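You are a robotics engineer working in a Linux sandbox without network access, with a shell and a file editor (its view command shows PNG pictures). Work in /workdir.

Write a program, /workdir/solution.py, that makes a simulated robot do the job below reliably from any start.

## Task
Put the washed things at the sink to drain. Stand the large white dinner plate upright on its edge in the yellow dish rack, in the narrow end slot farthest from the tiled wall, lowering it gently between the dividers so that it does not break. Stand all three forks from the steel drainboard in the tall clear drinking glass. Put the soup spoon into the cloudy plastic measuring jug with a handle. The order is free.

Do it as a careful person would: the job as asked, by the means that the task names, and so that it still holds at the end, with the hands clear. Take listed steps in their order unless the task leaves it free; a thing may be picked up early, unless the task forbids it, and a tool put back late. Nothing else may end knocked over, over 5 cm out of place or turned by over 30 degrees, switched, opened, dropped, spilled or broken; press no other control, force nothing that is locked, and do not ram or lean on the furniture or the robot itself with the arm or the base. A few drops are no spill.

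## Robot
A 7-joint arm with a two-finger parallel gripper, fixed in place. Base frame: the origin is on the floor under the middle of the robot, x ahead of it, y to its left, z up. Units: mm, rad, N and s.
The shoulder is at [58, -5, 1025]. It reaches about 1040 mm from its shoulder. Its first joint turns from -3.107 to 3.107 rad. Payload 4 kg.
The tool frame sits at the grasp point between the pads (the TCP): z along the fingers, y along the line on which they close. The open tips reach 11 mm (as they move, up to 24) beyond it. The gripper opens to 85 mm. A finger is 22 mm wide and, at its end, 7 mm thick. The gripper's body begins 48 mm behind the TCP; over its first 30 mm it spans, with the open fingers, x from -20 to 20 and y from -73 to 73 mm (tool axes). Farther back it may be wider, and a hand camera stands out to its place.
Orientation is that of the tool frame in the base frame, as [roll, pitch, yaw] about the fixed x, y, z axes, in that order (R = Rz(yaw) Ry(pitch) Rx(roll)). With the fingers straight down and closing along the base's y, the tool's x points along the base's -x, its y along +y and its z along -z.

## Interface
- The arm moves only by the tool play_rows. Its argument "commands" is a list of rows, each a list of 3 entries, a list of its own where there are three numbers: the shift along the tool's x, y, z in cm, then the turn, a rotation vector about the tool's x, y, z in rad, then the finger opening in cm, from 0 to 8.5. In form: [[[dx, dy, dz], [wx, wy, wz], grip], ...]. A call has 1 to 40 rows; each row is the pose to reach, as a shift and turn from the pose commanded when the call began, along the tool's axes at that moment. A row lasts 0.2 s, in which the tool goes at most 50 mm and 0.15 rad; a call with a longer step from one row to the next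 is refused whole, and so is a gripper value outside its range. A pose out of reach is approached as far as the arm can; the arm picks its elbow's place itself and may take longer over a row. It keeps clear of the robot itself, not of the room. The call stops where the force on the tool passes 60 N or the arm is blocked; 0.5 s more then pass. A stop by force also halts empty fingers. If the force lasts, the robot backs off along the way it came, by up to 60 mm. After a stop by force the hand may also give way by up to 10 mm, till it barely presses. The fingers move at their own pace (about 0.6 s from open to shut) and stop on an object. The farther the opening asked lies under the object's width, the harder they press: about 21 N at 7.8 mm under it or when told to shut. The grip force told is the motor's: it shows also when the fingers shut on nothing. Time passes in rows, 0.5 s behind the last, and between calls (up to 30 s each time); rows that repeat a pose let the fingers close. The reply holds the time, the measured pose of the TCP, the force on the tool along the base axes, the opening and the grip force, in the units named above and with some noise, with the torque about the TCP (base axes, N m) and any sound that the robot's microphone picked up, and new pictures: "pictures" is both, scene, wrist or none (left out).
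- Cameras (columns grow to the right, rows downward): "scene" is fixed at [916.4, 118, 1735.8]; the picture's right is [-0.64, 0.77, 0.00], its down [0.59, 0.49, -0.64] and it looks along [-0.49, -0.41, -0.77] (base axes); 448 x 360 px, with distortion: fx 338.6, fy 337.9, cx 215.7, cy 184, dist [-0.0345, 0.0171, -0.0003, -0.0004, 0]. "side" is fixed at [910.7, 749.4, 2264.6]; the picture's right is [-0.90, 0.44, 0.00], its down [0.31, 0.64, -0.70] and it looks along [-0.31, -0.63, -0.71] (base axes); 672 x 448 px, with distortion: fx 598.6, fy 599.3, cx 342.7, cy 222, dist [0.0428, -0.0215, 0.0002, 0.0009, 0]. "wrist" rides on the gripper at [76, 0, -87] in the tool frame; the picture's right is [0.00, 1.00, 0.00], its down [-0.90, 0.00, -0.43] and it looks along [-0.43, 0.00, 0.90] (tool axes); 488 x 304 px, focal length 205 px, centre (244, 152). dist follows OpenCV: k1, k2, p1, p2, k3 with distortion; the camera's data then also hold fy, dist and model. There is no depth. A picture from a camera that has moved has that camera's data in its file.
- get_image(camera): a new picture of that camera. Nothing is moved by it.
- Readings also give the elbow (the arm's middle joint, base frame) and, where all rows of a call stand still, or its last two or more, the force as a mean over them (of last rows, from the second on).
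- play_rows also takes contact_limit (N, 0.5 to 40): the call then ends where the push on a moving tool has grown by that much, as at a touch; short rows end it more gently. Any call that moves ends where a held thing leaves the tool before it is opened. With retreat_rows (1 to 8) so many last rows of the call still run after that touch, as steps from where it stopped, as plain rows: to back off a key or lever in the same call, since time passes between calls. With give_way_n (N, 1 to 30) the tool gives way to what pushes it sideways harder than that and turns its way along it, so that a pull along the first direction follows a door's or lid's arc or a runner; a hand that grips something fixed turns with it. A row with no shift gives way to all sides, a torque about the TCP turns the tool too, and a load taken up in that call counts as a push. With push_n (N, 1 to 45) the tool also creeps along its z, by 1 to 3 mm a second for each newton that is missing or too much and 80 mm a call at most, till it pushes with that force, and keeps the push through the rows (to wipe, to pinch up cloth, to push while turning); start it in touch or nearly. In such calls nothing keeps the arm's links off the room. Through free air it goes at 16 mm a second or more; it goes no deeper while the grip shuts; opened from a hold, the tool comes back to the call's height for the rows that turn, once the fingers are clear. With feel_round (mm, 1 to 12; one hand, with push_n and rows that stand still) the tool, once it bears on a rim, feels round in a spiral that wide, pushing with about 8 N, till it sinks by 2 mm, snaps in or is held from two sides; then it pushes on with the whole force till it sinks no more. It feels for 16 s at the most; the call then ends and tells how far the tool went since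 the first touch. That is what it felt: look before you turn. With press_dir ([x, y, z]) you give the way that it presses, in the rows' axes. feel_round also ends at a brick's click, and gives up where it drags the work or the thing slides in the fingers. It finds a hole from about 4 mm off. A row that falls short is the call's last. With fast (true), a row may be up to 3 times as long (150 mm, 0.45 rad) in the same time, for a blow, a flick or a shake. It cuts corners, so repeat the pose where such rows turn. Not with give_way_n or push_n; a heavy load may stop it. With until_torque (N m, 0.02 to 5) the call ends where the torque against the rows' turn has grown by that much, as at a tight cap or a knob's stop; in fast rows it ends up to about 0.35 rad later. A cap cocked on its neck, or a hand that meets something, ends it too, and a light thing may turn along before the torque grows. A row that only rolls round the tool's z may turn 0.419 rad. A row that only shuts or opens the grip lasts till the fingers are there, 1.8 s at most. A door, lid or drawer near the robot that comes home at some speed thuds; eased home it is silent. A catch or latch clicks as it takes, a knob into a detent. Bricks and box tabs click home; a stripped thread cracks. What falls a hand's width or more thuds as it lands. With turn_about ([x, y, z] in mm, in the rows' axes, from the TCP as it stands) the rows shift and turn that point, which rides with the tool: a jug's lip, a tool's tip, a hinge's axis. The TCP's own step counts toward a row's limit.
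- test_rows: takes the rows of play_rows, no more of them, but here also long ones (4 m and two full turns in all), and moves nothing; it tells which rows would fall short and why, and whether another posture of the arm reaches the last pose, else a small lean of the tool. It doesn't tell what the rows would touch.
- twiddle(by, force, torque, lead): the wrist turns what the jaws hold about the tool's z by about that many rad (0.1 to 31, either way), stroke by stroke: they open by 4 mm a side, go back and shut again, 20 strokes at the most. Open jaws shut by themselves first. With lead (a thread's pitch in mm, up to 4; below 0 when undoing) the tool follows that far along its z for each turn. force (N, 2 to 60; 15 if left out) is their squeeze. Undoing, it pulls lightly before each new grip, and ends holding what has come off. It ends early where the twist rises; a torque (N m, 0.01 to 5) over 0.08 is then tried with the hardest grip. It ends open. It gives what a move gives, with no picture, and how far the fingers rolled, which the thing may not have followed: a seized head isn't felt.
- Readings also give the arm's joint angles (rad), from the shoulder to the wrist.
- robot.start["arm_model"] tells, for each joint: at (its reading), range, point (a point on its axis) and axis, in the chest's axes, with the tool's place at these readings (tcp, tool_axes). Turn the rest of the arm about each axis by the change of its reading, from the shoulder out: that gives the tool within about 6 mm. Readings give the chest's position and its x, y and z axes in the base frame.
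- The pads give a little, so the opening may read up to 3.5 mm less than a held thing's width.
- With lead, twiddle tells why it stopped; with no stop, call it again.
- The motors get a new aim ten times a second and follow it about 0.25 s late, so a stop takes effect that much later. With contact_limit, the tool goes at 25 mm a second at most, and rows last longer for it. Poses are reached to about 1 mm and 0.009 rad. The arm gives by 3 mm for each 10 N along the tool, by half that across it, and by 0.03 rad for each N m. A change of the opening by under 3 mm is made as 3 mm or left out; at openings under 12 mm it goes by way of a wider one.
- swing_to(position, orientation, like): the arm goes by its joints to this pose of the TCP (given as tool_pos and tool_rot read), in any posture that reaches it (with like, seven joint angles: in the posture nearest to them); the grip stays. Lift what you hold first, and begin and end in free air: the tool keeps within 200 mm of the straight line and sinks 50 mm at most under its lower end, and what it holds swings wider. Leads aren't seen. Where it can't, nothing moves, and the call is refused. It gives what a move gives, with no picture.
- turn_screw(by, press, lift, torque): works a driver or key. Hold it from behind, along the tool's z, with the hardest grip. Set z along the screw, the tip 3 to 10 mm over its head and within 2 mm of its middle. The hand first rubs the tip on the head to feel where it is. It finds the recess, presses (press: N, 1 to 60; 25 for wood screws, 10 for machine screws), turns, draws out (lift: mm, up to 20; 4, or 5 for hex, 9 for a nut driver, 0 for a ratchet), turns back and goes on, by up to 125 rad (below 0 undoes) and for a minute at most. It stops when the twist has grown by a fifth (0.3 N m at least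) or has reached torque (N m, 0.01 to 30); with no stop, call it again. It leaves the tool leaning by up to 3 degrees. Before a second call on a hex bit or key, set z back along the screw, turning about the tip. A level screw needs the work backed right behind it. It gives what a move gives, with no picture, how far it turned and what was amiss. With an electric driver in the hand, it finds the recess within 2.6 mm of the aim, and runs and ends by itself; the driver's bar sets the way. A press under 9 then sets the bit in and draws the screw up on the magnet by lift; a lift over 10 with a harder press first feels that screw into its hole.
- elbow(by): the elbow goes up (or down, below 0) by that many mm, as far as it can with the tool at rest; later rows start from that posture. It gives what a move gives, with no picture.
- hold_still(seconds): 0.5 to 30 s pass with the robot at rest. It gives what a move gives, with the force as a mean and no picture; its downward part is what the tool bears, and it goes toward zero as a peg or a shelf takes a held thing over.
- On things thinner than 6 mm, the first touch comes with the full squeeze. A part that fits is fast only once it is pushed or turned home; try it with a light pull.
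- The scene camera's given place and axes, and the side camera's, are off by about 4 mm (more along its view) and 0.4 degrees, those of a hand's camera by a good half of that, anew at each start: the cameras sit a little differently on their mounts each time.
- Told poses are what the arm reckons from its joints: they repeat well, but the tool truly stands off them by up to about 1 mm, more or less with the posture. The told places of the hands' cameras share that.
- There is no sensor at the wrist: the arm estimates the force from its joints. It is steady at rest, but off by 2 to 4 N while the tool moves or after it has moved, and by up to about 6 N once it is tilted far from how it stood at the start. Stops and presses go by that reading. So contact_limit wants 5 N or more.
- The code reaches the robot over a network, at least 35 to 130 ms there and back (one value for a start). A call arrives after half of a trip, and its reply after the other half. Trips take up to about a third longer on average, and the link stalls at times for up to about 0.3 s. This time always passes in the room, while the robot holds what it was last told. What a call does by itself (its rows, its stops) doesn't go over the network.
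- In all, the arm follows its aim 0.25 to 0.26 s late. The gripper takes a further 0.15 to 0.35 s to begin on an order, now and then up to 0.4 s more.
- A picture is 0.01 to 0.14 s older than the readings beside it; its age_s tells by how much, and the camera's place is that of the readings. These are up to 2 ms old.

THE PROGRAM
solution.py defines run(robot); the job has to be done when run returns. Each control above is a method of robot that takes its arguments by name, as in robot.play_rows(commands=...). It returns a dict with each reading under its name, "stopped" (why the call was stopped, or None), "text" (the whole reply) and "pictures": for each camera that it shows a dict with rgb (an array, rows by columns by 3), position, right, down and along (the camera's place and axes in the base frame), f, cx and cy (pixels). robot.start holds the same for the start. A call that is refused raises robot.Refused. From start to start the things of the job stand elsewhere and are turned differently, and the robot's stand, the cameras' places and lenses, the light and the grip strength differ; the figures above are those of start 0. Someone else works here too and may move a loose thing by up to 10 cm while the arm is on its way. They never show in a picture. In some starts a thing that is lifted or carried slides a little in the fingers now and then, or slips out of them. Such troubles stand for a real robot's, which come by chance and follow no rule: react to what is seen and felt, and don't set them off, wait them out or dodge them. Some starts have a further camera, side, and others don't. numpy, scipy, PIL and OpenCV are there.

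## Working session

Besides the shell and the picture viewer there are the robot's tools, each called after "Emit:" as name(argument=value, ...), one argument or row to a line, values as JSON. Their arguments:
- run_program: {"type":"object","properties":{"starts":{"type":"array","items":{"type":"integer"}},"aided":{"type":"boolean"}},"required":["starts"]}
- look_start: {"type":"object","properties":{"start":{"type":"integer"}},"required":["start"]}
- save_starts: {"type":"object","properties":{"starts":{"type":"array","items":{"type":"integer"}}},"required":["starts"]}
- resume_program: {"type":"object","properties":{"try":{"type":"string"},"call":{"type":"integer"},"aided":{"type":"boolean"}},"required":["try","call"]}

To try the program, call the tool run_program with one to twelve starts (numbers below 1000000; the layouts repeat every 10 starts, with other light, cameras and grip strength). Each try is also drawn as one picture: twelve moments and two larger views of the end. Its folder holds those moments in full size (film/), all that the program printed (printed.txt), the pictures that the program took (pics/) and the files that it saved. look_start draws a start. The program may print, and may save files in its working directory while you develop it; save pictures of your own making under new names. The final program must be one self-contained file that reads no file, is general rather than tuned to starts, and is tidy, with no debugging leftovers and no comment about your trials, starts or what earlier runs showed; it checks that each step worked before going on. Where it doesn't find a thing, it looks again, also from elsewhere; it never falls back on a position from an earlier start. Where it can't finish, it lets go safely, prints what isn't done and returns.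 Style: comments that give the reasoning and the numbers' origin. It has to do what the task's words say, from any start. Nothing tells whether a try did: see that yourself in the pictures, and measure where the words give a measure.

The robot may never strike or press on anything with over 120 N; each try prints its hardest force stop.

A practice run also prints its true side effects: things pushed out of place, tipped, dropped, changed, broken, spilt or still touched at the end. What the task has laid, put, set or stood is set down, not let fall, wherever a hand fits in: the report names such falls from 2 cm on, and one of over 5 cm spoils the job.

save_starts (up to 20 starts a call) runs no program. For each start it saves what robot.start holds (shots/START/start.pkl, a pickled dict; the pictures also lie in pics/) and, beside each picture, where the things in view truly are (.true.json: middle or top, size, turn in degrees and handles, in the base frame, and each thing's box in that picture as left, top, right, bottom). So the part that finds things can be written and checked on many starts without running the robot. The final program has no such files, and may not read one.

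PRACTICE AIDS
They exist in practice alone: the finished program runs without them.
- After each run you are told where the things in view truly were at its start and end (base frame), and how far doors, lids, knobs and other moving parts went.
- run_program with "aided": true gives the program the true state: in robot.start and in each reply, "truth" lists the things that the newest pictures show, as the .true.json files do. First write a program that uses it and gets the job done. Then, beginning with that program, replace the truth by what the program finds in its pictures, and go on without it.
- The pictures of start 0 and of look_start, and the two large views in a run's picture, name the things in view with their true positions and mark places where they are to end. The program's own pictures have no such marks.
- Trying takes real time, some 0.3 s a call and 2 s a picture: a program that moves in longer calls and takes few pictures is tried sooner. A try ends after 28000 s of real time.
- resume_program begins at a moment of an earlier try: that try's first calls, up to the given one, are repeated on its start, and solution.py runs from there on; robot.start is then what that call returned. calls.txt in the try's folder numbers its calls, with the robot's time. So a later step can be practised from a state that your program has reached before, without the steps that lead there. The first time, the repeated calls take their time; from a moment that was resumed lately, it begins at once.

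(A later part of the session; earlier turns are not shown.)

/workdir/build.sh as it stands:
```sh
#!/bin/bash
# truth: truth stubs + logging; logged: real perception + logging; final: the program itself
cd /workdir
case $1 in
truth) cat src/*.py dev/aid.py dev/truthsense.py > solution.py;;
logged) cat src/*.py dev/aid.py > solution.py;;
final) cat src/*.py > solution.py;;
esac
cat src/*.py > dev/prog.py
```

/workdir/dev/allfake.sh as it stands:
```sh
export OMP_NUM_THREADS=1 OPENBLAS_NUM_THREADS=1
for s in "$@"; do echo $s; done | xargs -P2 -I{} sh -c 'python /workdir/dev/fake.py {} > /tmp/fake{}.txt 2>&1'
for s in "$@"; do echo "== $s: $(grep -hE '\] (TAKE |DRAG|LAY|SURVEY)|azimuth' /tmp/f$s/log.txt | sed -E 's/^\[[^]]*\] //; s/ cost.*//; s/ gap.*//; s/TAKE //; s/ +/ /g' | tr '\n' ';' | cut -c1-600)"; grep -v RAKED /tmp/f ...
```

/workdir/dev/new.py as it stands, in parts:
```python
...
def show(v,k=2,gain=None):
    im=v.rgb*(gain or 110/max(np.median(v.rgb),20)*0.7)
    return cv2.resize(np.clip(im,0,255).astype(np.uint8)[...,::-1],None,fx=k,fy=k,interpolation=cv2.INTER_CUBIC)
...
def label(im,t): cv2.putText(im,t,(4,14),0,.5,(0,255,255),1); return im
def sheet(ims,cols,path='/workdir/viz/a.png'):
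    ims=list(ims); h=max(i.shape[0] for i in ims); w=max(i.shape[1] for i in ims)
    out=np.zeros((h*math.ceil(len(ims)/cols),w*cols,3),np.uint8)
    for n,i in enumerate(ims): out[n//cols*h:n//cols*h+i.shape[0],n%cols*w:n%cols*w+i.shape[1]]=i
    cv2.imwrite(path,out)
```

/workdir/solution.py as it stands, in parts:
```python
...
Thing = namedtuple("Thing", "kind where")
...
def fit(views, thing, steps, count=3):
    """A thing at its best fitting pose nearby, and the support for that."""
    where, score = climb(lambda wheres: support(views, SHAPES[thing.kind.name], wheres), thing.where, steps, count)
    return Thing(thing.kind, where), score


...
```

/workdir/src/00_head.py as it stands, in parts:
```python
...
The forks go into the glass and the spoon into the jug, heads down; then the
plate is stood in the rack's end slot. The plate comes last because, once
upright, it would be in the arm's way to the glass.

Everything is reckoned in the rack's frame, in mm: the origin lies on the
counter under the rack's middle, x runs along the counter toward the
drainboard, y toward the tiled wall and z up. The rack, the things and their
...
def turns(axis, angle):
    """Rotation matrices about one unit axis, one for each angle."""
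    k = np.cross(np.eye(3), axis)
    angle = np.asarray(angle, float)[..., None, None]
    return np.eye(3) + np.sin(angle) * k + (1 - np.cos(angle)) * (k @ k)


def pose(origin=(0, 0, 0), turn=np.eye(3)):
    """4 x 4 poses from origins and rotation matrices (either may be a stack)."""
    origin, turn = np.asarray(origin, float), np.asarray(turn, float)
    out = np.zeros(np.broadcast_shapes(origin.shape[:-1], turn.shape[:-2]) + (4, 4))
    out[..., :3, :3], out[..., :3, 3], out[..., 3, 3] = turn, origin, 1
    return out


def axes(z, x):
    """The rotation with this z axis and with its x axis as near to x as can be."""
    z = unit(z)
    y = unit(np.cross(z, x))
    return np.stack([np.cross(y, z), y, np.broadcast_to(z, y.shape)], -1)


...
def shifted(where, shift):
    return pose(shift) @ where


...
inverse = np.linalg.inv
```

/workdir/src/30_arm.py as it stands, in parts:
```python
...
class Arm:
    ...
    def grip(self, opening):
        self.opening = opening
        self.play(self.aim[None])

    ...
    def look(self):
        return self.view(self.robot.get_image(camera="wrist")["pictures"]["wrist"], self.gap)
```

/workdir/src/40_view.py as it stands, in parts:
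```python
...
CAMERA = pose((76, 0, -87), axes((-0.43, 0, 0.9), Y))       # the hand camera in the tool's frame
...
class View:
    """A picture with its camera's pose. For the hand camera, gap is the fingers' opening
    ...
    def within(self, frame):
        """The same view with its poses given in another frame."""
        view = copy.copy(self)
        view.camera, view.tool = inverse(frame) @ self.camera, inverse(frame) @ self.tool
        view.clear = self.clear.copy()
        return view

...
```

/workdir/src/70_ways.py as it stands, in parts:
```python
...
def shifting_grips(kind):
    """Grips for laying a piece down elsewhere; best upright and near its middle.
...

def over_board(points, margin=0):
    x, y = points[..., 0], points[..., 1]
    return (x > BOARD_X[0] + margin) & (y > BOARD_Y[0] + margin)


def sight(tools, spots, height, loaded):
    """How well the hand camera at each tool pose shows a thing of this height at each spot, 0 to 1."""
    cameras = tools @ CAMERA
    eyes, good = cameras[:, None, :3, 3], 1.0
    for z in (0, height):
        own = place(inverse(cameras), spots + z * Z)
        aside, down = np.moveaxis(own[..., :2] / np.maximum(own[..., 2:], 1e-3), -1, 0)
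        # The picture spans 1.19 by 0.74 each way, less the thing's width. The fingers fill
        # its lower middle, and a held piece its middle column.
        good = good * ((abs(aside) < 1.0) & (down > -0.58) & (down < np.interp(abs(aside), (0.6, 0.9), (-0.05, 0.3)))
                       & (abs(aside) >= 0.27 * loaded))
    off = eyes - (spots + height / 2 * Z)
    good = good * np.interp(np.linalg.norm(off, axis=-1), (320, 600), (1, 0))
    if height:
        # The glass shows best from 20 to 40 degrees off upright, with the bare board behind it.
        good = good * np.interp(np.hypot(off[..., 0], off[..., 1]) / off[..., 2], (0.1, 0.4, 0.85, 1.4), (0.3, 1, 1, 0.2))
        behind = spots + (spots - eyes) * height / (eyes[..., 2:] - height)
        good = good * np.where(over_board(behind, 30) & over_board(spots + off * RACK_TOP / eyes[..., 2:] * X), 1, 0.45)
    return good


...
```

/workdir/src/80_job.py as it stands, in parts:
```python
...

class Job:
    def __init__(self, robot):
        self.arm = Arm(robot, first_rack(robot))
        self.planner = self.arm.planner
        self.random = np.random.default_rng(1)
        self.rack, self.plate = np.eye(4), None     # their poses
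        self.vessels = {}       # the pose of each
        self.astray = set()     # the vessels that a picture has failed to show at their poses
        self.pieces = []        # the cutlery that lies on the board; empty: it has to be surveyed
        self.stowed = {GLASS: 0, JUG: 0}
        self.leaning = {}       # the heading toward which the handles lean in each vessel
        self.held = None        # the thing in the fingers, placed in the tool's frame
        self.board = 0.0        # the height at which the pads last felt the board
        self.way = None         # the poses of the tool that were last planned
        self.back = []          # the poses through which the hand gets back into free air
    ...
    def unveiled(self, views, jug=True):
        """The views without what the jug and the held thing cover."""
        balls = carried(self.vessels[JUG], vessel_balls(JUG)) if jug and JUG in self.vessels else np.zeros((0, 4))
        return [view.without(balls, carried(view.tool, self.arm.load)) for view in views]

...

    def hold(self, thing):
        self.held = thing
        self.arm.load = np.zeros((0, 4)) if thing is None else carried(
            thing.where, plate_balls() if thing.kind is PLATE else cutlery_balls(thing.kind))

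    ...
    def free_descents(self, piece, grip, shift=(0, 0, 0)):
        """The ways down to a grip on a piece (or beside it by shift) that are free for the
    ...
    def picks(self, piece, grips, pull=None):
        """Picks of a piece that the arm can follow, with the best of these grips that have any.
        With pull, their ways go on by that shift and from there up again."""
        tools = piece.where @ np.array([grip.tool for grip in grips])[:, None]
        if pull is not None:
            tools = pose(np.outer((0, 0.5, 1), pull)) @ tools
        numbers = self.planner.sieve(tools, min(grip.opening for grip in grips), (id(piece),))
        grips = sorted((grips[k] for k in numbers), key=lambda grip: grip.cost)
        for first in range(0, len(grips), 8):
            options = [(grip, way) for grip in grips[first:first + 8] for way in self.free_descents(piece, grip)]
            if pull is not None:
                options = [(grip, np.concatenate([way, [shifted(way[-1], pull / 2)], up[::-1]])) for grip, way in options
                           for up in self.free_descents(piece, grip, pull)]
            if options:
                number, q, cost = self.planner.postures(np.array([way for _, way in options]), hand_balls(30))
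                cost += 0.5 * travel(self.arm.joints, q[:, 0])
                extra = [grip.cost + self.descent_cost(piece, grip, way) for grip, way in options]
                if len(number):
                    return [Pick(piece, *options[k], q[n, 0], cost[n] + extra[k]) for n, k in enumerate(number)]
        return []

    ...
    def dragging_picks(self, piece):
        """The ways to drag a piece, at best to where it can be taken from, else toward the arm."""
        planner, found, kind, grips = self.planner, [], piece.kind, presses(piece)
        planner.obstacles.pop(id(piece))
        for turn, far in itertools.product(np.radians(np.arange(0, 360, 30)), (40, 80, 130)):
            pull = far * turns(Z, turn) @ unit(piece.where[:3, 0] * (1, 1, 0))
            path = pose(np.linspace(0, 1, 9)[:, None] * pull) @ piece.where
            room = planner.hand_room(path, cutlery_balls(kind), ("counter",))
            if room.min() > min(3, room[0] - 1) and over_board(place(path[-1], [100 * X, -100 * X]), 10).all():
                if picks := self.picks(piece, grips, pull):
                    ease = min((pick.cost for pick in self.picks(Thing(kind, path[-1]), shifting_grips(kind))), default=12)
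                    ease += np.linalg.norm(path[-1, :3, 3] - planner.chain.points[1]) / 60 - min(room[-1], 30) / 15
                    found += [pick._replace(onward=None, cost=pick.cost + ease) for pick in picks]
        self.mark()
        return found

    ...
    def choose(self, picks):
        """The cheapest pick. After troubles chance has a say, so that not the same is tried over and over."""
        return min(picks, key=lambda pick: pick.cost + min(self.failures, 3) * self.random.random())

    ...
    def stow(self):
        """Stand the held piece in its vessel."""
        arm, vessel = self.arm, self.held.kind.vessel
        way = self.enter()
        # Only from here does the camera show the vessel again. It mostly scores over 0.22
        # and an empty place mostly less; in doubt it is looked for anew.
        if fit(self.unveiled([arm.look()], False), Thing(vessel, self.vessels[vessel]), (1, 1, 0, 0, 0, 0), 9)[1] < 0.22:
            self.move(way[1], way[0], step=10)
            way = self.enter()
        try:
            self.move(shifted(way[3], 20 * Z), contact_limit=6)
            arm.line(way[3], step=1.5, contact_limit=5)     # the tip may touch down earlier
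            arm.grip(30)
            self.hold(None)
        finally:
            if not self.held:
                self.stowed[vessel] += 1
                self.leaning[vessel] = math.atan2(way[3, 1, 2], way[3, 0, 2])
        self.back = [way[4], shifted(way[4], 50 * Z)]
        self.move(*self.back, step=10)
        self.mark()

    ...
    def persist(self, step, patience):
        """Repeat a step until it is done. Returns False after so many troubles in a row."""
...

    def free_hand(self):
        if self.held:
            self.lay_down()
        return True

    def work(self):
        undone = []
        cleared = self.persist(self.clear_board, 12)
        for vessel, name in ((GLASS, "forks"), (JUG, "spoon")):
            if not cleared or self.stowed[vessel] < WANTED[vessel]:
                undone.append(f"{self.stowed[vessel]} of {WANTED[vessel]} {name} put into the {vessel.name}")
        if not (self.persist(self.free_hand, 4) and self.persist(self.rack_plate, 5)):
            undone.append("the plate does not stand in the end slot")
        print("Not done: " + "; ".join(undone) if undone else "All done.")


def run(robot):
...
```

```bash
cd /workdir && grep -hE "slipped|ASTRAY|!!" runs/01[1346]*/log.txt | sed -E 's/^\[[^]]*\] //' | sort | uniq -c | sort -rn | head -20; grep -h "held thing left" runs/01[1346-9]*/log.txt | sed -E 's/.*\] ([^ ]*) STOP.* z ([0-9.]*).*/\1 \2/' | sort | tr '\n' ';'; echo; grep -hE "check_seat +[0-9.]+ plate" runs/01[1346]*/log.txt | cut -c1-110 | sed -E 's/^\[[^]]*\] +//' | head -40
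```

```text
     17 !! take: the fork is no longer where it was
     13 !! take: the fork has slipped out of the fingers
      2 !! stow: the arm cannot bring the spoon into the jug
      2 !! ASTRAY ['jug']
      2 !! ASTRAY ['glass']
      1 !! stow: the spoon has slipped out of the fingers
      1 !! stow: the fork does not sit in the fingers as it should
<genexpr>/advance/stow/enter/locate/peer 285.7;<genexpr>/advance/take 145.3;<genexpr>/advance/take 80.7;<genexpr>/advance/take 88.6;take 116.8;take 120.7;take 137.8;take 180.7;take 62.2;take 62.6;take 63.6;take 68.1;take 71.5;take 82.3;take 99.7;
check_seat  0.47 plate [103. -30. 130.] err [-3.5  3.8  1. ] tilt 8 slid 2 gap 4.4
check_seat  0.54 plate [  -5. -150.  251.] err [ 4.  -1.6  3. ] tilt 89 slid 2 gap 3.6
check_seat  0.52 plate [108. -31. 129.] err [-2.3  2.9  0.4] tilt 8 slid 2 gap 5.3
check_seat  0.52 plate [   0. -150.  251.] err [ 2.5 -2.2  8.6] tilt 89 slid 2 gap 3.6
check_seat  0.56 plate [111. -30. 138.] err [-1.1  2.2  1.5] tilt 5 slid 2 gap 4.0
check_seat  0.55 plate [   4. -154.  251.] err [ 2.1  0.3 -0.1] tilt 89 slid 1 gap 3.6
check_seat  0.61 plate [104. -33. 128.] err [-1.3  1.9 -0.2] tilt 9 slid 2 gap 4.8
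check_seat  0.58 plate [  -1. -152.  251.] err [ 1.1 -2.3  4.8] tilt 89 slid 2 gap 3.6
check_seat  0.60 plate [109. -35. 130.] err [-0.7  1.8  0.1] tilt 9 slid 3 gap 4.4
check_seat  0.60 plate [  -0. -153.  251.] err [ 1.2 -1.   2.7] tilt 89 slid 1 gap 3.6
check_seat  0.52 plate [112. -30. 140.] err [-0.1  0.8  0.4] tilt 5 slid 3 gap 3.6
check_seat  0.59 plate [   2. -153.  251.] err [ 1.6 -1.4 -1. ] tilt 89 slid 0 gap 3.6
check_seat  0.58 plate [102. -31. 130.] err [-1.6  3.1 -0.4] tilt 8 slid 2 gap 5.2
check_seat  0.56 plate [  -6. -154.  251.] err [ 3.1 -0.7 -2. ] tilt 89 slid 0 gap 5.2
check_seat  0.52 plate [109. -34. 127.] err [-2.5 -1.8  1.6] tilt 9 slid 4 gap 3.5
check_seat  0.59 plate [   2. -153.  251.] err [-0.2 -0.9  3.6] tilt 89 slid 0 gap 3.5
check_seat  0.54 plate [109. -31. 130.] err [-2.   2.2  1.1] tilt 8 slid 2 gap 4.0
check_seat  0.59 plate [   2. -151.  250.] err [ 2.1 -3.2  4.9] tilt 89 slid 1 gap 3.6
check_seat  0.55 plate [ 99. -31. 127.] err [-1.7  3.1  0.2] tilt 8 slid 2 gap 4.8
check_seat  0.58 plate [  -9. -152.  251.] err [ 4.1 -0.3 -0.8] tilt 89 slid 0 gap 4.5
check_seat  0.55 plate [105. -31. 129.] err [-1.3  3.3  0. ] tilt 8 slid 2 gap 5.2
check_seat  0.57 plate [  -1. -153.  251.] err [ 3.1 -0.3 -2.2] tilt 89 slid 0 gap 5.2
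check_seat  0.53 plate [109. -34. 130.] err [-1.5  3.1  1.6] tilt 8 slid 3 gap 3.5
check_seat  0.57 plate [   2. -156.  251.] err [2.4 0.  0.1] tilt 89 slid 0 gap 3.5
check_seat  0.58 plate [106. -32. 129.] err [0.  1.2 1. ] tilt 9 slid 3 gap 3.5
check_seat  0.62 plate [   1. -152.  251.] err [ 2.3 -0.8 -0.4] tilt 89 slid 0 gap 3.5
check_seat  0.50 plate [110. -32. 127.] err [-3.   4.1  0.3] tilt 8 slid 2 gap 4.4
check_seat  0.55 plate [   3. -154.  251.] err [ 3.6 -2.1  6. ] tilt 88 slid 1 gap 3.6
check_seat  0.61 plate [107. -32. 130.] err [-1.6  2.3  0.3] tilt 8 slid 2 gap 4.8
check_seat  0.59 plate [  -0. -153.  251.] err [ 0.6  0.4 -0.4] tilt 89 slid 0 gap 4.8
check_seat  0.57 plate [109. -32. 131.] err [-2.   2.3  1.2] tilt 8 slid 2 gap 4.8
check_seat  0.61 plate [  -0. -152.  251.] err [ 0.8 -1.9  4.3] tilt 89 slid 1 gap 3.6
check_seat  0.57 plate [106. -32. 130.] err [-0.9  2.1  0.2] tilt 8 slid 2 gap 4.4
check_seat  0.58 plate [  -1. -153.  250.] err [ 3.2 -0.3 -0.7] tilt 89 slid 0 gap 4.4
check_seat  0.56 plate [109. -31. 131.] err [-1.4  2.8  0.7] tilt 9 slid 2 gap 4.8
check_seat  0.59 plate [   5. -150.  251.] err [ 3.  -2.5  4.9] tilt 89 slid 1 gap 3.6
```

```bash
cd /workdir && cat > t2.py <<'E'
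from dev.sub import sub
sub('70_ways.py','''        good = good * np.interp(np.hypot(off[..., 0], off[..., 1]) / off[..., 2], (0.1, 0.4, 0.85, 1.4), (0.3, 1, 1, 0.2))
''','''        slope = np.hypot(off[..., 0], off[..., 1]) / off[..., 2]
        good = good * np.interp(slope, (0.1, 0.4, 0.85, 1.4), (0.3, 1, 1, 0.2))
''')
sub('70_ways.py','''def over_board(points, margin=0):
''','''def over_board(points, margin=0):
    """Whether points keep within the board's two open sides, those of the rack and the floor."""
''')
sub('80_job.py','''                options = [(grip, np.concatenate([way, [shifted(way[-1], pull / 2)], up[::-1]])) for grip, way in options
                           for up in self.free_descents(piece, grip, pull)]
''','''                options = [(grip, np.concatenate([way, [shifted(way[-1], pull / 2)], up[::-1]]))
                           for grip, way in options for up in self.free_descents(piece, grip, pull)]
''')
sub('80_job.py','''                    ease = min((pick.cost for pick in self.picks(Thing(kind, path[-1]), shifting_grips(kind))), default=12)
''','''                    after = self.picks(Thing(kind, path[-1]), shifting_grips(kind))
                    ease = min((pick.cost for pick in after), default=12)
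''')
sub('80_job.py','''        if fit(self.unveiled([arm.look()], False), Thing(vessel, self.vessels[vessel]), (1, 1, 0, 0, 0, 0), 9)[1] < 0.22:
''','''        views = self.unveiled([arm.look()], jug=False)
        if fit(views, Thing(vessel, self.vessels[vessel]), (1, 1, 0, 0, 0, 0), 9)[1] < 0.22:
''')
sub('80_job.py','''class Job:
''','''class Job:
    """What is known of the scene, and the steps of the work.

    Wherever there is a choice, the options are ranked by cost; one unit is about as bad as
    a swing of 2 rad. A step that fails raises Trouble, and is begun again after a new look."""

''')
sub('80_job.py','''        """The cheapest pick. After troubles chance has a say, so that not the same is tried over and over."""
''','''        """The cheapest pick. After troubles chance has a say, so that one that fails is not just repeated."""
''')
sub('80_job.py','''    def hold(self, thing):
''','''    def hold(self, thing):
        """Note what is in the fingers, so that ways are planned with it."""
''')
sub('80_job.py','''    def free_hand(self):
''','''    def free_hand(self):
        """Lay down whatever piece is still held."""
''')
sub('80_job.py','''    def work(self):
''','''    def work(self):
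        """Do as much of the job as can be done, and tell what is left."""
''')
sub('80_job.py','''        if not (self.persist(self.free_hand, 4) and self.persist(self.rack_plate, 5)):
            undone.append("the plate does not stand in the end slot")
''','''        if not (self.persist(self.free_hand, 4) and self.persist(self.rack_plate, 5)):
            undone.append("the plate does not stand in the end slot")
        if self.held:
            undone.append(f"there is no safe way to lay the {self.held.kind.name} down")
''')
sub('30_arm.py','''        self.opening = opening
''','''        self.opening = min(opening, 85)
''')
sub('00_head.py','''plate is stood in the rack's end slot. The plate comes last because, once
upright, it would be in the arm's way to the glass.
''','''plate is stood in the rack's end slot. The plate comes last because, once
upright, it would be in the arm's way to the glass. A piece that cannot be
gripped as its vessel needs is first laid down elsewhere, and one that cannot
be gripped at all is dragged into the open.
''')
E
python3 t2.py && ./build.sh truth && bash dev/allfake.sh 5 9 | cut -c1-700 && ./build.sh final && awk 'length>120{print FILENAME": "FNR": "length}' src/*.py; python3 -c "import solution" && cp solution.py old/final_v1.py
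```

```text
== 5: SURVEY;fork [477. 2.] 0deg at x -56 lean 28 roll 0 slant 0.0;fork [477. -63.] 0deg at x -3 lean 0 roll 0 slant 0.3;LAY_DOWN;fork [548. -21.] 45deg at x -54 lean 42 roll 0 slant 0.0;fork [ 634. -139.] -71deg at x -79 lean 9 roll 0 slant 0.4;LAY_DOWN;fork [516. -28.] -31deg at x -54 lean 42 roll 0 slant 0.4;spoon [ 474. -193.] 0deg at x -3 lean 0 roll 0 slant 1.0;LAY_DOWN;spoon [ 535. -106.] -39deg at x -54 lean 42 roll 0 slant 0.4;SURVEY; azimuth 227;
      1 All done.
      1 [278 t304] END pictures 73 cpu 54
== 9: SURVEY;fork [ 511. -129.] 9deg at x -56 lean 28 roll 0 slant 0.0;fork [375. 131.] 144deg at x -3 lean 0 roll 0 slant 0.3;LAY_DOWN;fork [441. 111.] 3deg at x -54 lean 42 roll 0 slant 0.0;fork [618. 182.] 100deg at x -1 lean 23 roll -15 slant 0.3;LAY_DOWN;fork [551. 182.] 99deg at x -55 lean 35 roll 0 slant 0.3;spoon [ 474. -193.] 0deg at x -3 lean 0 roll 0 slant 1.0;LAY_DOWN;spoon [ 534. -161.] 14deg at x -54 lean 42 roll 0 slant 0.0;SURVEY; azimuth 227;
      1 All done.
      1 [284 t316] END pictures 73 cpu 49
```

Emit:
run_program(
  starts=[100,101,102,103,104],
)

```text
start 100: the program ran to its end; ended at 735 s after 303 calls; force stops 0; side effects: none; picture: runs/020_start100/film.png
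truly, at the start (base frame, mm): dinner plate middle [594.0, -283.0, 945.0], turned -135.0 degrees; dish rack's front slot top [580.0, -116.0, 861.0], turned -135.0 degrees; fork middle [322.0, -639.0, 857.0], turned 140.0 degrees; tall glass middle [422.0, -462.0, 925.0], turned 105.0 degrees; fork middle [214.0, -610.0, 857.0], turned 138.0 degrees; fork middle [266.0, -466.0, 857.0], turned 48.0 degrees; soup spoon middle [219.0, -425.0, 857.0], turned -135.0 degrees; measuring jug middle [515.0, -620.0, 915.0], turned -65.0 degrees
truly, at the end (base frame, mm): dinner plate middle [589.0, -134.0, 975.0], turned 55.0 degrees; dish rack's front slot top [580.0, -116.0, 861.0], turned -135.0 degrees; fork middle [423.0, -469.0, 955.0], turned 118.0 degrees; tall glass middle [422.0, -462.0, 925.0], turned 104.0 degrees; fork middle [419.0, -457.0, 956.0], turned 118.0 degrees; fork middle [428.0, -476.0, 956.0], turned 119.0 degrees; soup spoon middle [531.0, -667.0, 944.0], turned 103.0 degrees; measuring jug middle [515.0, -621.0, 915.0], turned -65.0 degrees; dish rack middle [691.0, -226.0, 900.0], turned -135.0 degrees; spray gun lever middle [898.0, -257.0, 1258.0], turned to -0.0 degrees (shut 0.0, open 11.0); spray hose middle [797.0, -220.0, 1506.0]; spray gun middle [932.0, -251.0, 1282.0], turned -135.0 degrees
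truly, parts that move: spray gun lever turns from 0 (shut) to 11 (open) degrees: -0 at the start, -0 to -0 on the way, -0 at the end; mixer tap lever turns from 0 (shut) to 48 (open) degrees: 0 at the start, 0 to 0 on the way, 0 at the end; dishwasher hood turns from 0 (shut) to 56 (open) degrees: -0 at the start, -0 to -0 on the way, -0 at the end; hood casing slides from 0 (shut) to 420 (open) mm: -0 at the start, -0 to -0 on the way, -0 at the end
All done.

start 101: the program ran to its end; ended at 1312 s after 504 calls; force stops 0; side effects: none; picture: runs/020_start101/film.png
truly, at the start (base frame, mm): dinner plate middle [523.0, -283.0, 945.0], turned -135.0 degrees; dish rack's front slot top [510.0, -116.0, 861.0], turned -135.0 degrees; fork middle [341.0, -671.0, 857.0], turned 142.0 degrees; tall glass middle [329.0, -343.0, 925.0], turned -131.0 degrees; fork middle [371.0, -501.0, 857.0], turned -174.0 degrees; fork middle [151.0, -618.0, 857.0], turned -34.0 degrees; soup spoon middle [204.0, -419.0, 857.0], turned -120.0 degrees; measuring jug middle [554.0, -626.0, 915.0], turned 69.0 degrees
truly, at the end (base frame, mm): dinner plate middle [518.0, -134.0, 975.0], turned 55.0 degrees; dish rack's front slot top [510.0, -116.0, 861.0], turned -135.0 degrees; fork middle [322.0, -359.0, 956.0], turned 75.0 degrees; tall glass middle [326.0, -343.0, 925.0], turned -128.0 degrees; fork middle [326.0, -343.0, 955.0], turned 76.0 degrees; fork middle [325.0, -351.0, 956.0], turned 76.0 degrees; soup spoon middle [575.0, -622.0, 944.0], turned 117.0 degrees; measuring jug middle [554.0, -626.0, 915.0], turned 69.0 degrees; dish rack middle [620.0, -226.0, 900.0], turned -135.0 degrees; spray gun lever middle [828.0, -257.0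, 1258.0], turned to -0.0 degrees (shut 0.0, open 11.0); spray hose middle [727.0, -220.0, 1506.0]; spray gun middle [861.0, -251.0, 1282.0], turned -135.0 degrees
truly, parts that move: spray gun lever turns from 0 (shut) to 11 (open) degrees: -0 at the start, -0 to -0 on the way, -0 at the end; mixer tap lever turns from 0 (shut) to 48 (open) degrees: 0 at the start, 0 to 0 on the way, 0 at the end; dishwasher hood turns from 0 (shut) to 56 (open) degrees: -0 at the start, -0 to -0 on the way, -0 at the end; hood casing slides from 0 (shut) to 420 (open) mm: -0 at the start, -0 to -0 on the way, -0 at the end
Trouble: the fork has slipped out of the fingers.
Trouble: the fork has slipped out of the fingers.
Trouble: the fork has slipped out of the fingers.
All done.

start 102: the program ran to its end; ended at 3164 s after 1113 calls; force stops 0; side effects: none; picture: runs/020_start102/film.png
truly, at the start (base frame, mm): dinner plate middle [558.0, -248.0, 945.0], turned -135.0 degrees; dish rack's front slot top [545.0, -80.0, 861.0], turned -135.0 degrees; fork middle [472.0, -601.0, 857.0], turned -79.0 degrees; tall glass middle [332.0, -283.0, 925.0], turned 122.0 degrees; fork middle [254.0, -450.0, 857.0], turned 41.0 degrees; fork middle [154.0, -555.0, 857.0], turned -48.0 degrees; soup spoon middle [183.0, -390.0, 857.0], turned -135.0 degrees; measuring jug middle [638.0, -575.0, 915.0], turned 134.0 degrees
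truly, at the end (base frame, mm): dinner plate middle [557.0, -96.0, 975.0], turned 55.0 degrees; dish rack's front slot top [545.0, -80.0, 861.0], turned -135.0 degrees; fork middle [343.0, -286.0, 955.0], turned 163.0 degrees; tall glass middle [332.0, -284.0, 925.0], turned 122.0 degrees; fork middle [334.0, -284.0, 955.0], turned 163.0 degrees; fork middle [277.0, -528.0, 857.0], turned -50.0 degrees; soup spoon middle [637.0, -574.0, 944.0], turned 137.0 degrees; measuring jug middle [638.0, -575.0, 915.0], turned 134.0 degrees; dish rack middle [655.0, -191.0, 900.0], turned -135.0 degrees; spray gun lever middle [863.0, -222.0, 1258.0], turned to -0.0 degrees (shut 0.0, open 11.0); spray hose middle [762.0, -184.0, 1506.0]; spray gun middle [897.0, -215.0, 1282.0], turned -135.0 degrees
truly, parts that move: spray gun lever turns from 0 (shut) to 11 (open) degrees: -0 at the start, -0 to -0 on the way, -0 at the end; mixer tap lever turns from 0 (shut) to 48 (open) degrees: 0 at the start, 0 to 0 on the way, 0 at the end; dishwasher hood turns from 0 (shut) to 56 (open) degrees: -0 at the start, -0 to -0 on the way, 0 at the end; hood casing slides from 0 (shut) to 420 (open) mm: -0 at the start, -0 to -0 on the way, -0 at the end
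Trouble: the fork has slipped out of the fingers.
Trouble: the fork is no longer where it was.
Trouble: the fingers do not find the fork.
Trouble: the spoon is no longer where it was.
Trouble: the fork is no longer where it was.
Trouble: the fork is no longer where it was.
Trouble: the arm cannot bring the spoon into the jug.
Trouble: the arm cannot bring the spoon into the jug.
Trouble: the fork is no longer where it was.
Trouble: the fork is no longer where it was.
Trouble: the fingers do not find the fork.
Trouble: the fork is no longer where it was.
Trouble: the fork is no longer where it was.
Trouble: the fingers do not find the fork.
Trouble: the fingers do not find the fork.
Trouble: the spoon is no longer where it was.
Trouble: the fingers do not find the fork.
Trouble: the fork is no longer where it was.
Trouble: the fingers do not find the fork.
Trouble: the upturned fork has slipped out of the fingers.
Not done: 2 of 3 forks put into the glass; 1 of 1 spoon put into the jug

start 103: the program ran to its end; ended at 1021 s after 442 calls; force stops 0; side effects: none; picture: runs/020_start103/film.png
truly, at the start (base frame, mm): dinner plate middle [487.0, -248.0, 945.0], turned -135.0 degrees; dish rack's front slot top [474.0, -81.0, 861.0], turned -135.0 degrees; fork middle [215.0, -659.0, 857.0], turned -77.0 degrees; tall glass middle [212.0, -254.0, 925.0], turned -37.0 degrees; fork middle [203.0, -483.0, 857.0], turned -135.0 degrees; fork middle [220.0, -372.0, 857.0], turned -134.0 degrees; soup spoon middle [92.0, -377.0, 857.0], turned -127.0 degrees; measuring jug middle [350.0, -428.0, 915.0], turned 45.0 degrees
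truly, at the end (base frame, mm): dinner plate middle [483.0, -99.0, 975.0], turned 55.0 degrees; dish rack's front slot top [474.0, -81.0, 861.0], turned -135.0 degrees; fork middle [211.0, -253.0, 956.0], turned 176.0 degrees; tall glass middle [212.0, -254.0, 925.0], turned -37.0 degrees; fork middle [219.0, -253.0, 956.0], turned 175.0 degrees; fork middle [228.0, -254.0, 956.0], turned 175.0 degrees; soup spoon middle [342.0, -491.0, 944.0], turned 110.0 degrees; measuring jug middle [316.0, -489.0, 915.0], turned 46.0 degrees; dish rack middle [585.0, -191.0, 900.0], turned -135.0 degrees; spray gun lever middle [792.0, -222.0, 1258.0], turned to -0.0 degrees (shut 0.0, open 11.0); spray hose middle [691.0, -185.0, 1506.0]; spray gun middle [826.0, -216.0, 1282.0], turned -135.0 degrees
truly, parts that move: spray gun lever turns from 0 (shut) to 11 (open) degrees: -0 at the start, -0 to -0 on the way, -0 at the end; mixer tap lever turns from 0 (shut) to 48 (open) degrees: 0 at the start, 0 to 0 on the way, 0 at the end; dishwasher hood turns from 0 (shut) to 56 (open) degrees: -0 at the start, -0 to -0 on the way, -0 at the end; hood casing slides from 0 (shut) to 420 (open) mm: -0 at the start, -0 to -0 on the way, -0 at the end
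Trouble: the fork has slipped out of the fingers.
Trouble: the spoon has slipped out of the fingers.
Trouble: the spoon has slipped out of the fingers.
All done.

start 104: the program ran to its end; ended at 670 s after 283 calls; force stops 0; side effects: none; picture: runs/020_start104/film.png
truly, at the start (base frame, mm): dinner plate middle [594.0, -212.0, 945.0], turned -135.0 degrees; dish rack's front slot top [580.0, -45.0, 861.0], turned -135.0 degrees; fork middle [325.0, -616.0, 857.0], turned -105.0 degrees; tall glass middle [418.0, -330.0, 925.0], turned -173.0 degrees; fork middle [409.0, -469.0, 857.0], turned 122.0 degrees; fork middle [175.0, -446.0, 857.0], turned -123.0 degrees; soup spoon middle [283.0, -247.0, 857.0], turned 41.0 degrees; measuring jug middle [616.0, -529.0, 915.0], turned -145.0 degrees
truly, at the end (base frame, mm): dinner plate middle [586.0, -55.0, 980.0], turned 48.0 degrees; dish rack's front slot top [580.0, -45.0, 861.0], turned -135.0 degrees; fork middle [432.0, -333.0, 956.0], turned 162.0 degrees; tall glass middle [417.0, -328.0, 925.0], turned -175.0 degrees; fork middle [413.0, -326.0, 956.0], turned 163.0 degrees; fork middle [424.0, -330.0, 955.0], turned 163.0 degrees; soup spoon middle [606.0, -564.0, 945.0], turned 112.0 degrees; measuring jug middle [616.0, -529.0, 915.0], turned -145.0 degrees; dish rack middle [691.0, -155.0, 900.0], turned -135.0 degrees; spray gun lever middle [898.0, -187.0, 1258.0], turned to -0.0 degrees (shut 0.0, open 11.0); spray hose middle [797.0, -149.0, 1506.0]; spray gun middle [932.0, -180.0, 1282.0], turned -135.0 degrees
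truly, parts that move: spray gun lever turns from 0 (shut) to 11 (open) degrees: -0 at the start, -0 to -0 on the way, -0 at the end; mixer tap lever turns from 0 (shut) to 48 (open) degrees: 0 at the start, 0 to 0 on the way, 0 at the end; dishwasher hood turns from 0 (shut) to 56 (open) degrees: -0 at the start, -0 to -0 on the way, -0 at the end; hood casing slides from 0 (shut) to 420 (open) mm: -0 at the start, -0 to -0 on the way, -0 at the end
Trouble: the fork has slipped out of the fingers.
All done.
```

```bash
cd /workdir; ls runs/020_start102 runs/020_start102/film | head -40; ls runs/020_start102/pics | wc -l; ls runs/020_start102/pics | head; head -30 runs/020_start102/calls.txt | cut -c1-200; cat runs/020_start102/pics/$(ls runs/020_start102/pics | grep json | head -1)
```

```text
runs/020_start102:
calls.txt
film
film.png
pics
printed.txt
solution.py

runs/020_start102/film:
00_0s.png
01_59s.png
02_122s.png
03_265s.png
04_415s.png
05_678s.png
06_970s.png
07_1218s.png
08_1535s.png
09_2113s.png
10_2607s.png
11_3164s.png
676
000_scene.json
000_scene.png
000_side.json
000_side.png
000_wrist.json
000_wrist.png
005_wrist.json
005_wrist.png
007_wrist.json
007_wrist.png
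1 3.4 s hold_still
2 4.2 s play_rows
3 6.9 s swing_to
4 7.0 s get_image
5 10.0 s swing_to
6 10.1 s get_image
7 19.8 s play_rows
8 23.2 s swing_to
9 23.3 s get_image
10 26.0 s swing_to
11 26.1 s get_image
12 29.5 s swing_to
13 32.1 s swing_to
14 32.2 s get_image
15 36.0 s swing_to
16 39.0 s swing_to
17 39.1 s get_image
18 42.4 s swing_to
19 42.5 s get_image
20 45.8 s swing_to
21 45.9 s get_image
22 49.1 s swing_to
23 49.2 s get_image
24 52.9 s swing_to
25 55.9 s swing_to
26 59.0 s swing_to
27 62.0 s swing_to
28 62.1 s get_image
29 67.3 s swing_to
30 67.4 s get_image
{"position": [683.3, 241.5, 1772.1], "right": [-0.8712, 0.4909, 0.0], "down": [0.3798, 0.6739, -0.6337], "along": [-0.3111, -0.5521, -0.7736], "f": 406.9, "cx": 215.7, "cy": 184.0, "fy": 406.1, "dist": [-0.0345, 0.0171, -0.0003, -0.0004, 0], "model": "radial", "age_s": 0.083}
```

View /workdir/runs/020_start102/film.png

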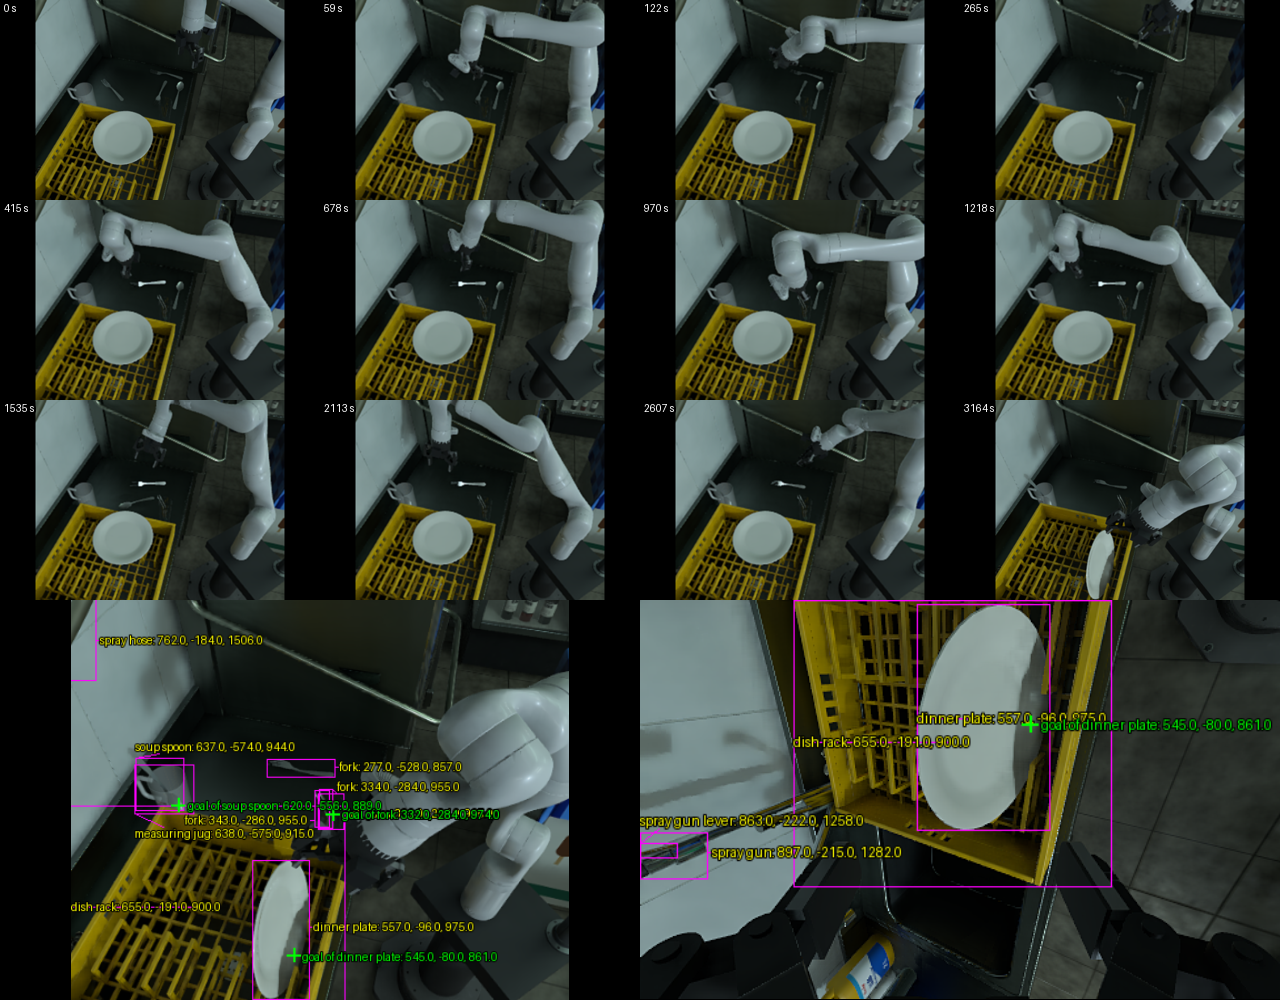

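View /workdir/runs/020_start104/film.png

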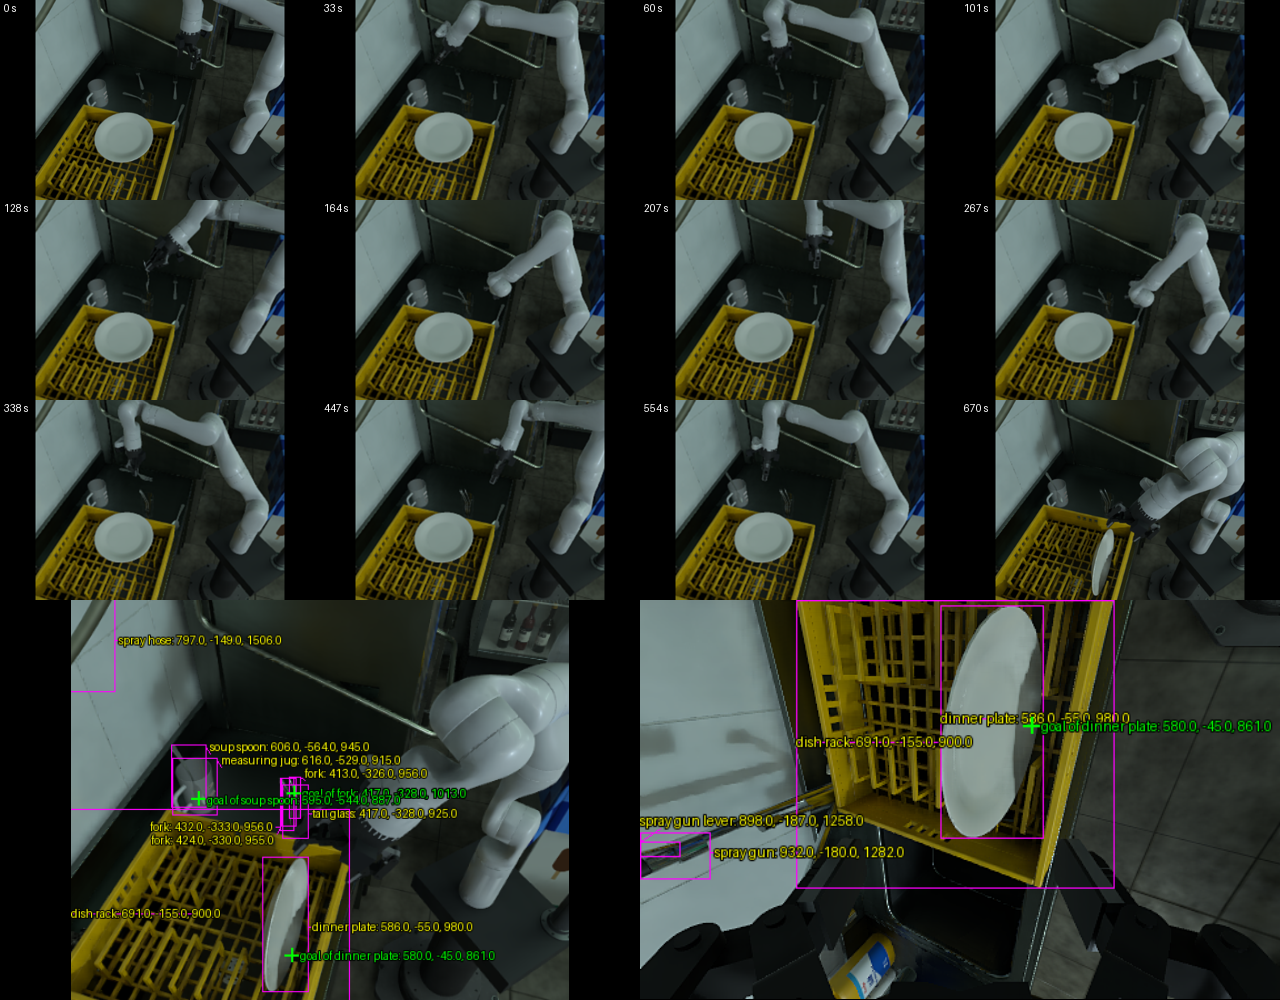

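```bash
cd /workdir && cat >> dev/new.py <<'E'
import json,os
def pics(run):
    """pictures of an unlogged run: {number: picture}, and the calls"""
    d=glob.glob(f'/workdir/runs/{run}*')[0]; out={}
    for f in sorted(glob.glob(d+'/pics/*_wrist.json')):
        out[int(os.path.basename(f).split('_')[0])]=f
    calls=[l.split() for l in open(d+'/calls.txt')]
    return dict(sorted(out.items())),calls
def load(f,rack,gap=85,mount=np.zeros(3)):
    p=json.load(open(f)); p['rgb']=cv2.imread(f[:-4]+'png')[...,::-1].copy()
    return View(p,gap,mount).within(rack)
def rackat(x,y): return pose((x,y,850),turns(Z,math.radians(-135)))
E
cat > t.py <<'E'
from dev.new import *
F,C=pics('020_start102'); R=rackat(655,-191)
s=''
for c in C:
    n=int(c[0]); k=c[3]
    if k=='get_image':
        f=F.get(n+1); p=json.load(open(f)); cam=inverse(R)@pose(p['position'],axes(p['along'],p['right'])); t=cam@inverse(CAMERA)
        s+=f' [{n+1}'+(f' t{float(c[1]):.0f} LOW{t[:3,3].round().astype(int).tolist()}' if t[2,3]<90 else '')+']'
    else: s+={'swing_to':'s','play_rows':'p'}.get(k,k)
print(s)
E
python3 t.py
```

```text
Traceback (most recent call last):
  File "/workdir/t.py", line 7, in <module>
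    f=F.get(n+1); p=json.load(open(f)); cam=inverse(R)@pose(p['position'],axes(p['along'],p['right'])); t=cam@inverse(CAMERA)
                              ~~~~^^^
TypeError: expected str, bytes or os.PathLike object, not NoneType
```

```bash
cd /workdir && cat > t.py <<'E'
from dev.new import *
F,C=pics('020_start102'); R=rackat(655,-191)
print(list(F)[:20],[c[0] for c in C if c[3]=='get_image'][:20],len(F),sum(c[3]=='get_image' for c in C))
s=''; it=iter(list(F)[1:])
for c in C:
    n=int(c[0]); k=c[3]
    if k=='get_image':
        m=next(it); f=F[m]; p=json.load(open(f)); cam=inverse(R)@pose(p['position'],axes(p['along'],p['right'])); t=cam@inverse(CAMERA)
        s+=f'[{m}'+(f' c{n} t{float(c[1]):.0f} LOW{t[:3,3].round().astype(int).tolist()}]\n' if t[2,3]<90 else ']')
    else: s+={'swing_to':'','play_rows':'p'}.get(k,k)
print(s)
E
python3 t.py
```

```text
[0, 5, 7, 11, 14, 18, 22, 24, 27, 29, 36, 39, 42, 51, 54, 59, 62, 66, 71, 73] ['4', '6', '9', '11', '14', '17', '19', '21', '23', '28', '30', '32', '38', '40', '44', '47', '50', '54', '56', '58'] 336 335
hold_stillp[5][7]p[11][14][18][22][24][27][29][36][39][42]p[51]p[54 c40 t106 LOW[382, 101, 50]]
ppp[59 c44 t112 LOW[381, 101, 25]]
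pp[62][66][71][73]p[76]p[78]ppppp[87]p[90 c69 t170 LOW[471, -101, 49]]
ppp[94 c73 t176 LOW[470, -102, 25]]
pp[101]ppppp[113]p[116 c90 t234 LOW[464, -81, 49]]
ppp[120 c94 t240 LOW[471, -91, 26]]
pp[123][130][135][138]p[140]p[143]ppppp[151]p[153 c122 t306 LOW[612, -111, 50]]
ppp[157 c126 t312 LOW[612, -115, 26]]
pp[163]ppppp[174]p[176 c142 t371 LOW[480, -64, 50]]
ppp[181 c146 t377 LOW[480, -63, 26]]
pppp[188][191][196][198][204][206][209][214][216][218]p[224]p[226 c187 t487 LOW[542, -83, 49]]
pp[233][235][238][241][245][249][253][255][258][261]p[266]p[268 c225 t620 LOW[543, -60, 61]]
ppppp[275][278][280][282][285][288][290][293][297][299][302][307][309][311][313][316][321][324][326][328][330][334]p[338]p[340 c292 t839 LOW[534, -88, 50]]
pp[344][346][351][355][358][361][363][365][368][372][375][378][381][385][387][389]p[396]p[398 c347 t990 LOW[533, -84, 49]]
pp[402][406][412][415][420][425][427][430][433][436][439][441][443][446][448][450]p[456]p[459 c405 t1153 LOW[535, -84, 49]]
pp[465][467][469][473][477][480][482][484][489][491]p[495]p[497 c442 t1257 LOW[473, -193, 49]]
ppp[501 c446 t1263 LOW[472, -193, 25]]
pp[507]ppppp[516]p[518 c462 t1309 LOW[476, -201, 51]]
ppp[522 c466 t1314 LOW[478, -201, 27]]
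pp[525][530][536][540]ppppp[549][551][554][557][560][562][564][567][569][572]p[577]p[579 c520 t1477 LOW[432, -68, 50]]
ppp[583 c524 t1482 LOW[431, -68, 27]]
pp[586][589][592]ppppp[601][604][607][610][612][614][617][621][624][626]p[630]p[632 c572 t1607 LOW[412, -55, 51]]
ppp[636 c576 t1612 LOW[411, -55, 27]]
pp[640][643][648][651]p[653]p[655]ppppp[663]p[665 c603 t1673 LOW[534, -85, 50]]
pp[670][672][674][676][680][683][687][691][693][696][699][701][706][710][713][716]p[720]p[722 c658 t1830 LOW[658, -216, 57]]
pp[727][729][734][736][741][743][748][751][755][759]p[765]p[767 c702 t1985 LOW[537, -61, 60]]
ppppp[774][778][783][785][787][790][794][796][798][800]p[805]p[807 c741 t2091 LOW[527, -85, 49]]
pp[813][815][818][820][823][827][829][832][835][838]p[842]p[844 c777 t2184 LOW[527, -87, 49]]
pp[851][853][855][857][860][864][867][869][872][874]p[878]p[880 c812 t2312 LOW[531, -61, 60]]
ppppp[888][890][892][896][898][901][905][907][909][912]p[916]p[918 c849 t2441 LOW[525, -65, 60]]
ppppp[925][927][929][931][935][938][941][944][947][949][951][956][959][962][965][969]p[972]p[974 c904 t2600 LOW[511, -93, 49]]
pp[980][984][987][990][995][999][1002][1004][1006][1008]p[1012]p[1014 c943 t2732 LOW[520, -67, 60]]
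ppppp[1022][1024][1027][1030][1033][1036][1039][1041][1043][1045]p[1050]p[1052 c980 t2822 LOW[508, -88, 49]]
pp[1057][1060][1062][1064][1069][1071][1076][1079][1082][1086]p[1090]p[1092 c1019 t2955 LOW[513, -67, 60]]
ppppp[1100][1106][1109][1111][1113][1115][1118][1120][1122][1125]p[1130]p[1132 c1059 t3053 LOW[503, -87, 50]]
ppp[1136 c1063 t3059 LOW[502, -87, 26]]
pppp[1143][1145]p[1151]p[1153]pppp[1158]pp[1161]pppppppppppppppppppppp[1184]
```

```bash
cd /workdir && cat > t.py <<'E'
from dev.new import *
F,C=pics('020_start102'); R=rackat(655,-191)
sheet([label(show(load(F[n],R),1.2),str(n)) for n in (181,188,191,196,204,206,209,214,226,268,340,398)],3)
E
python3 t.py
```

```text
(no output)
```

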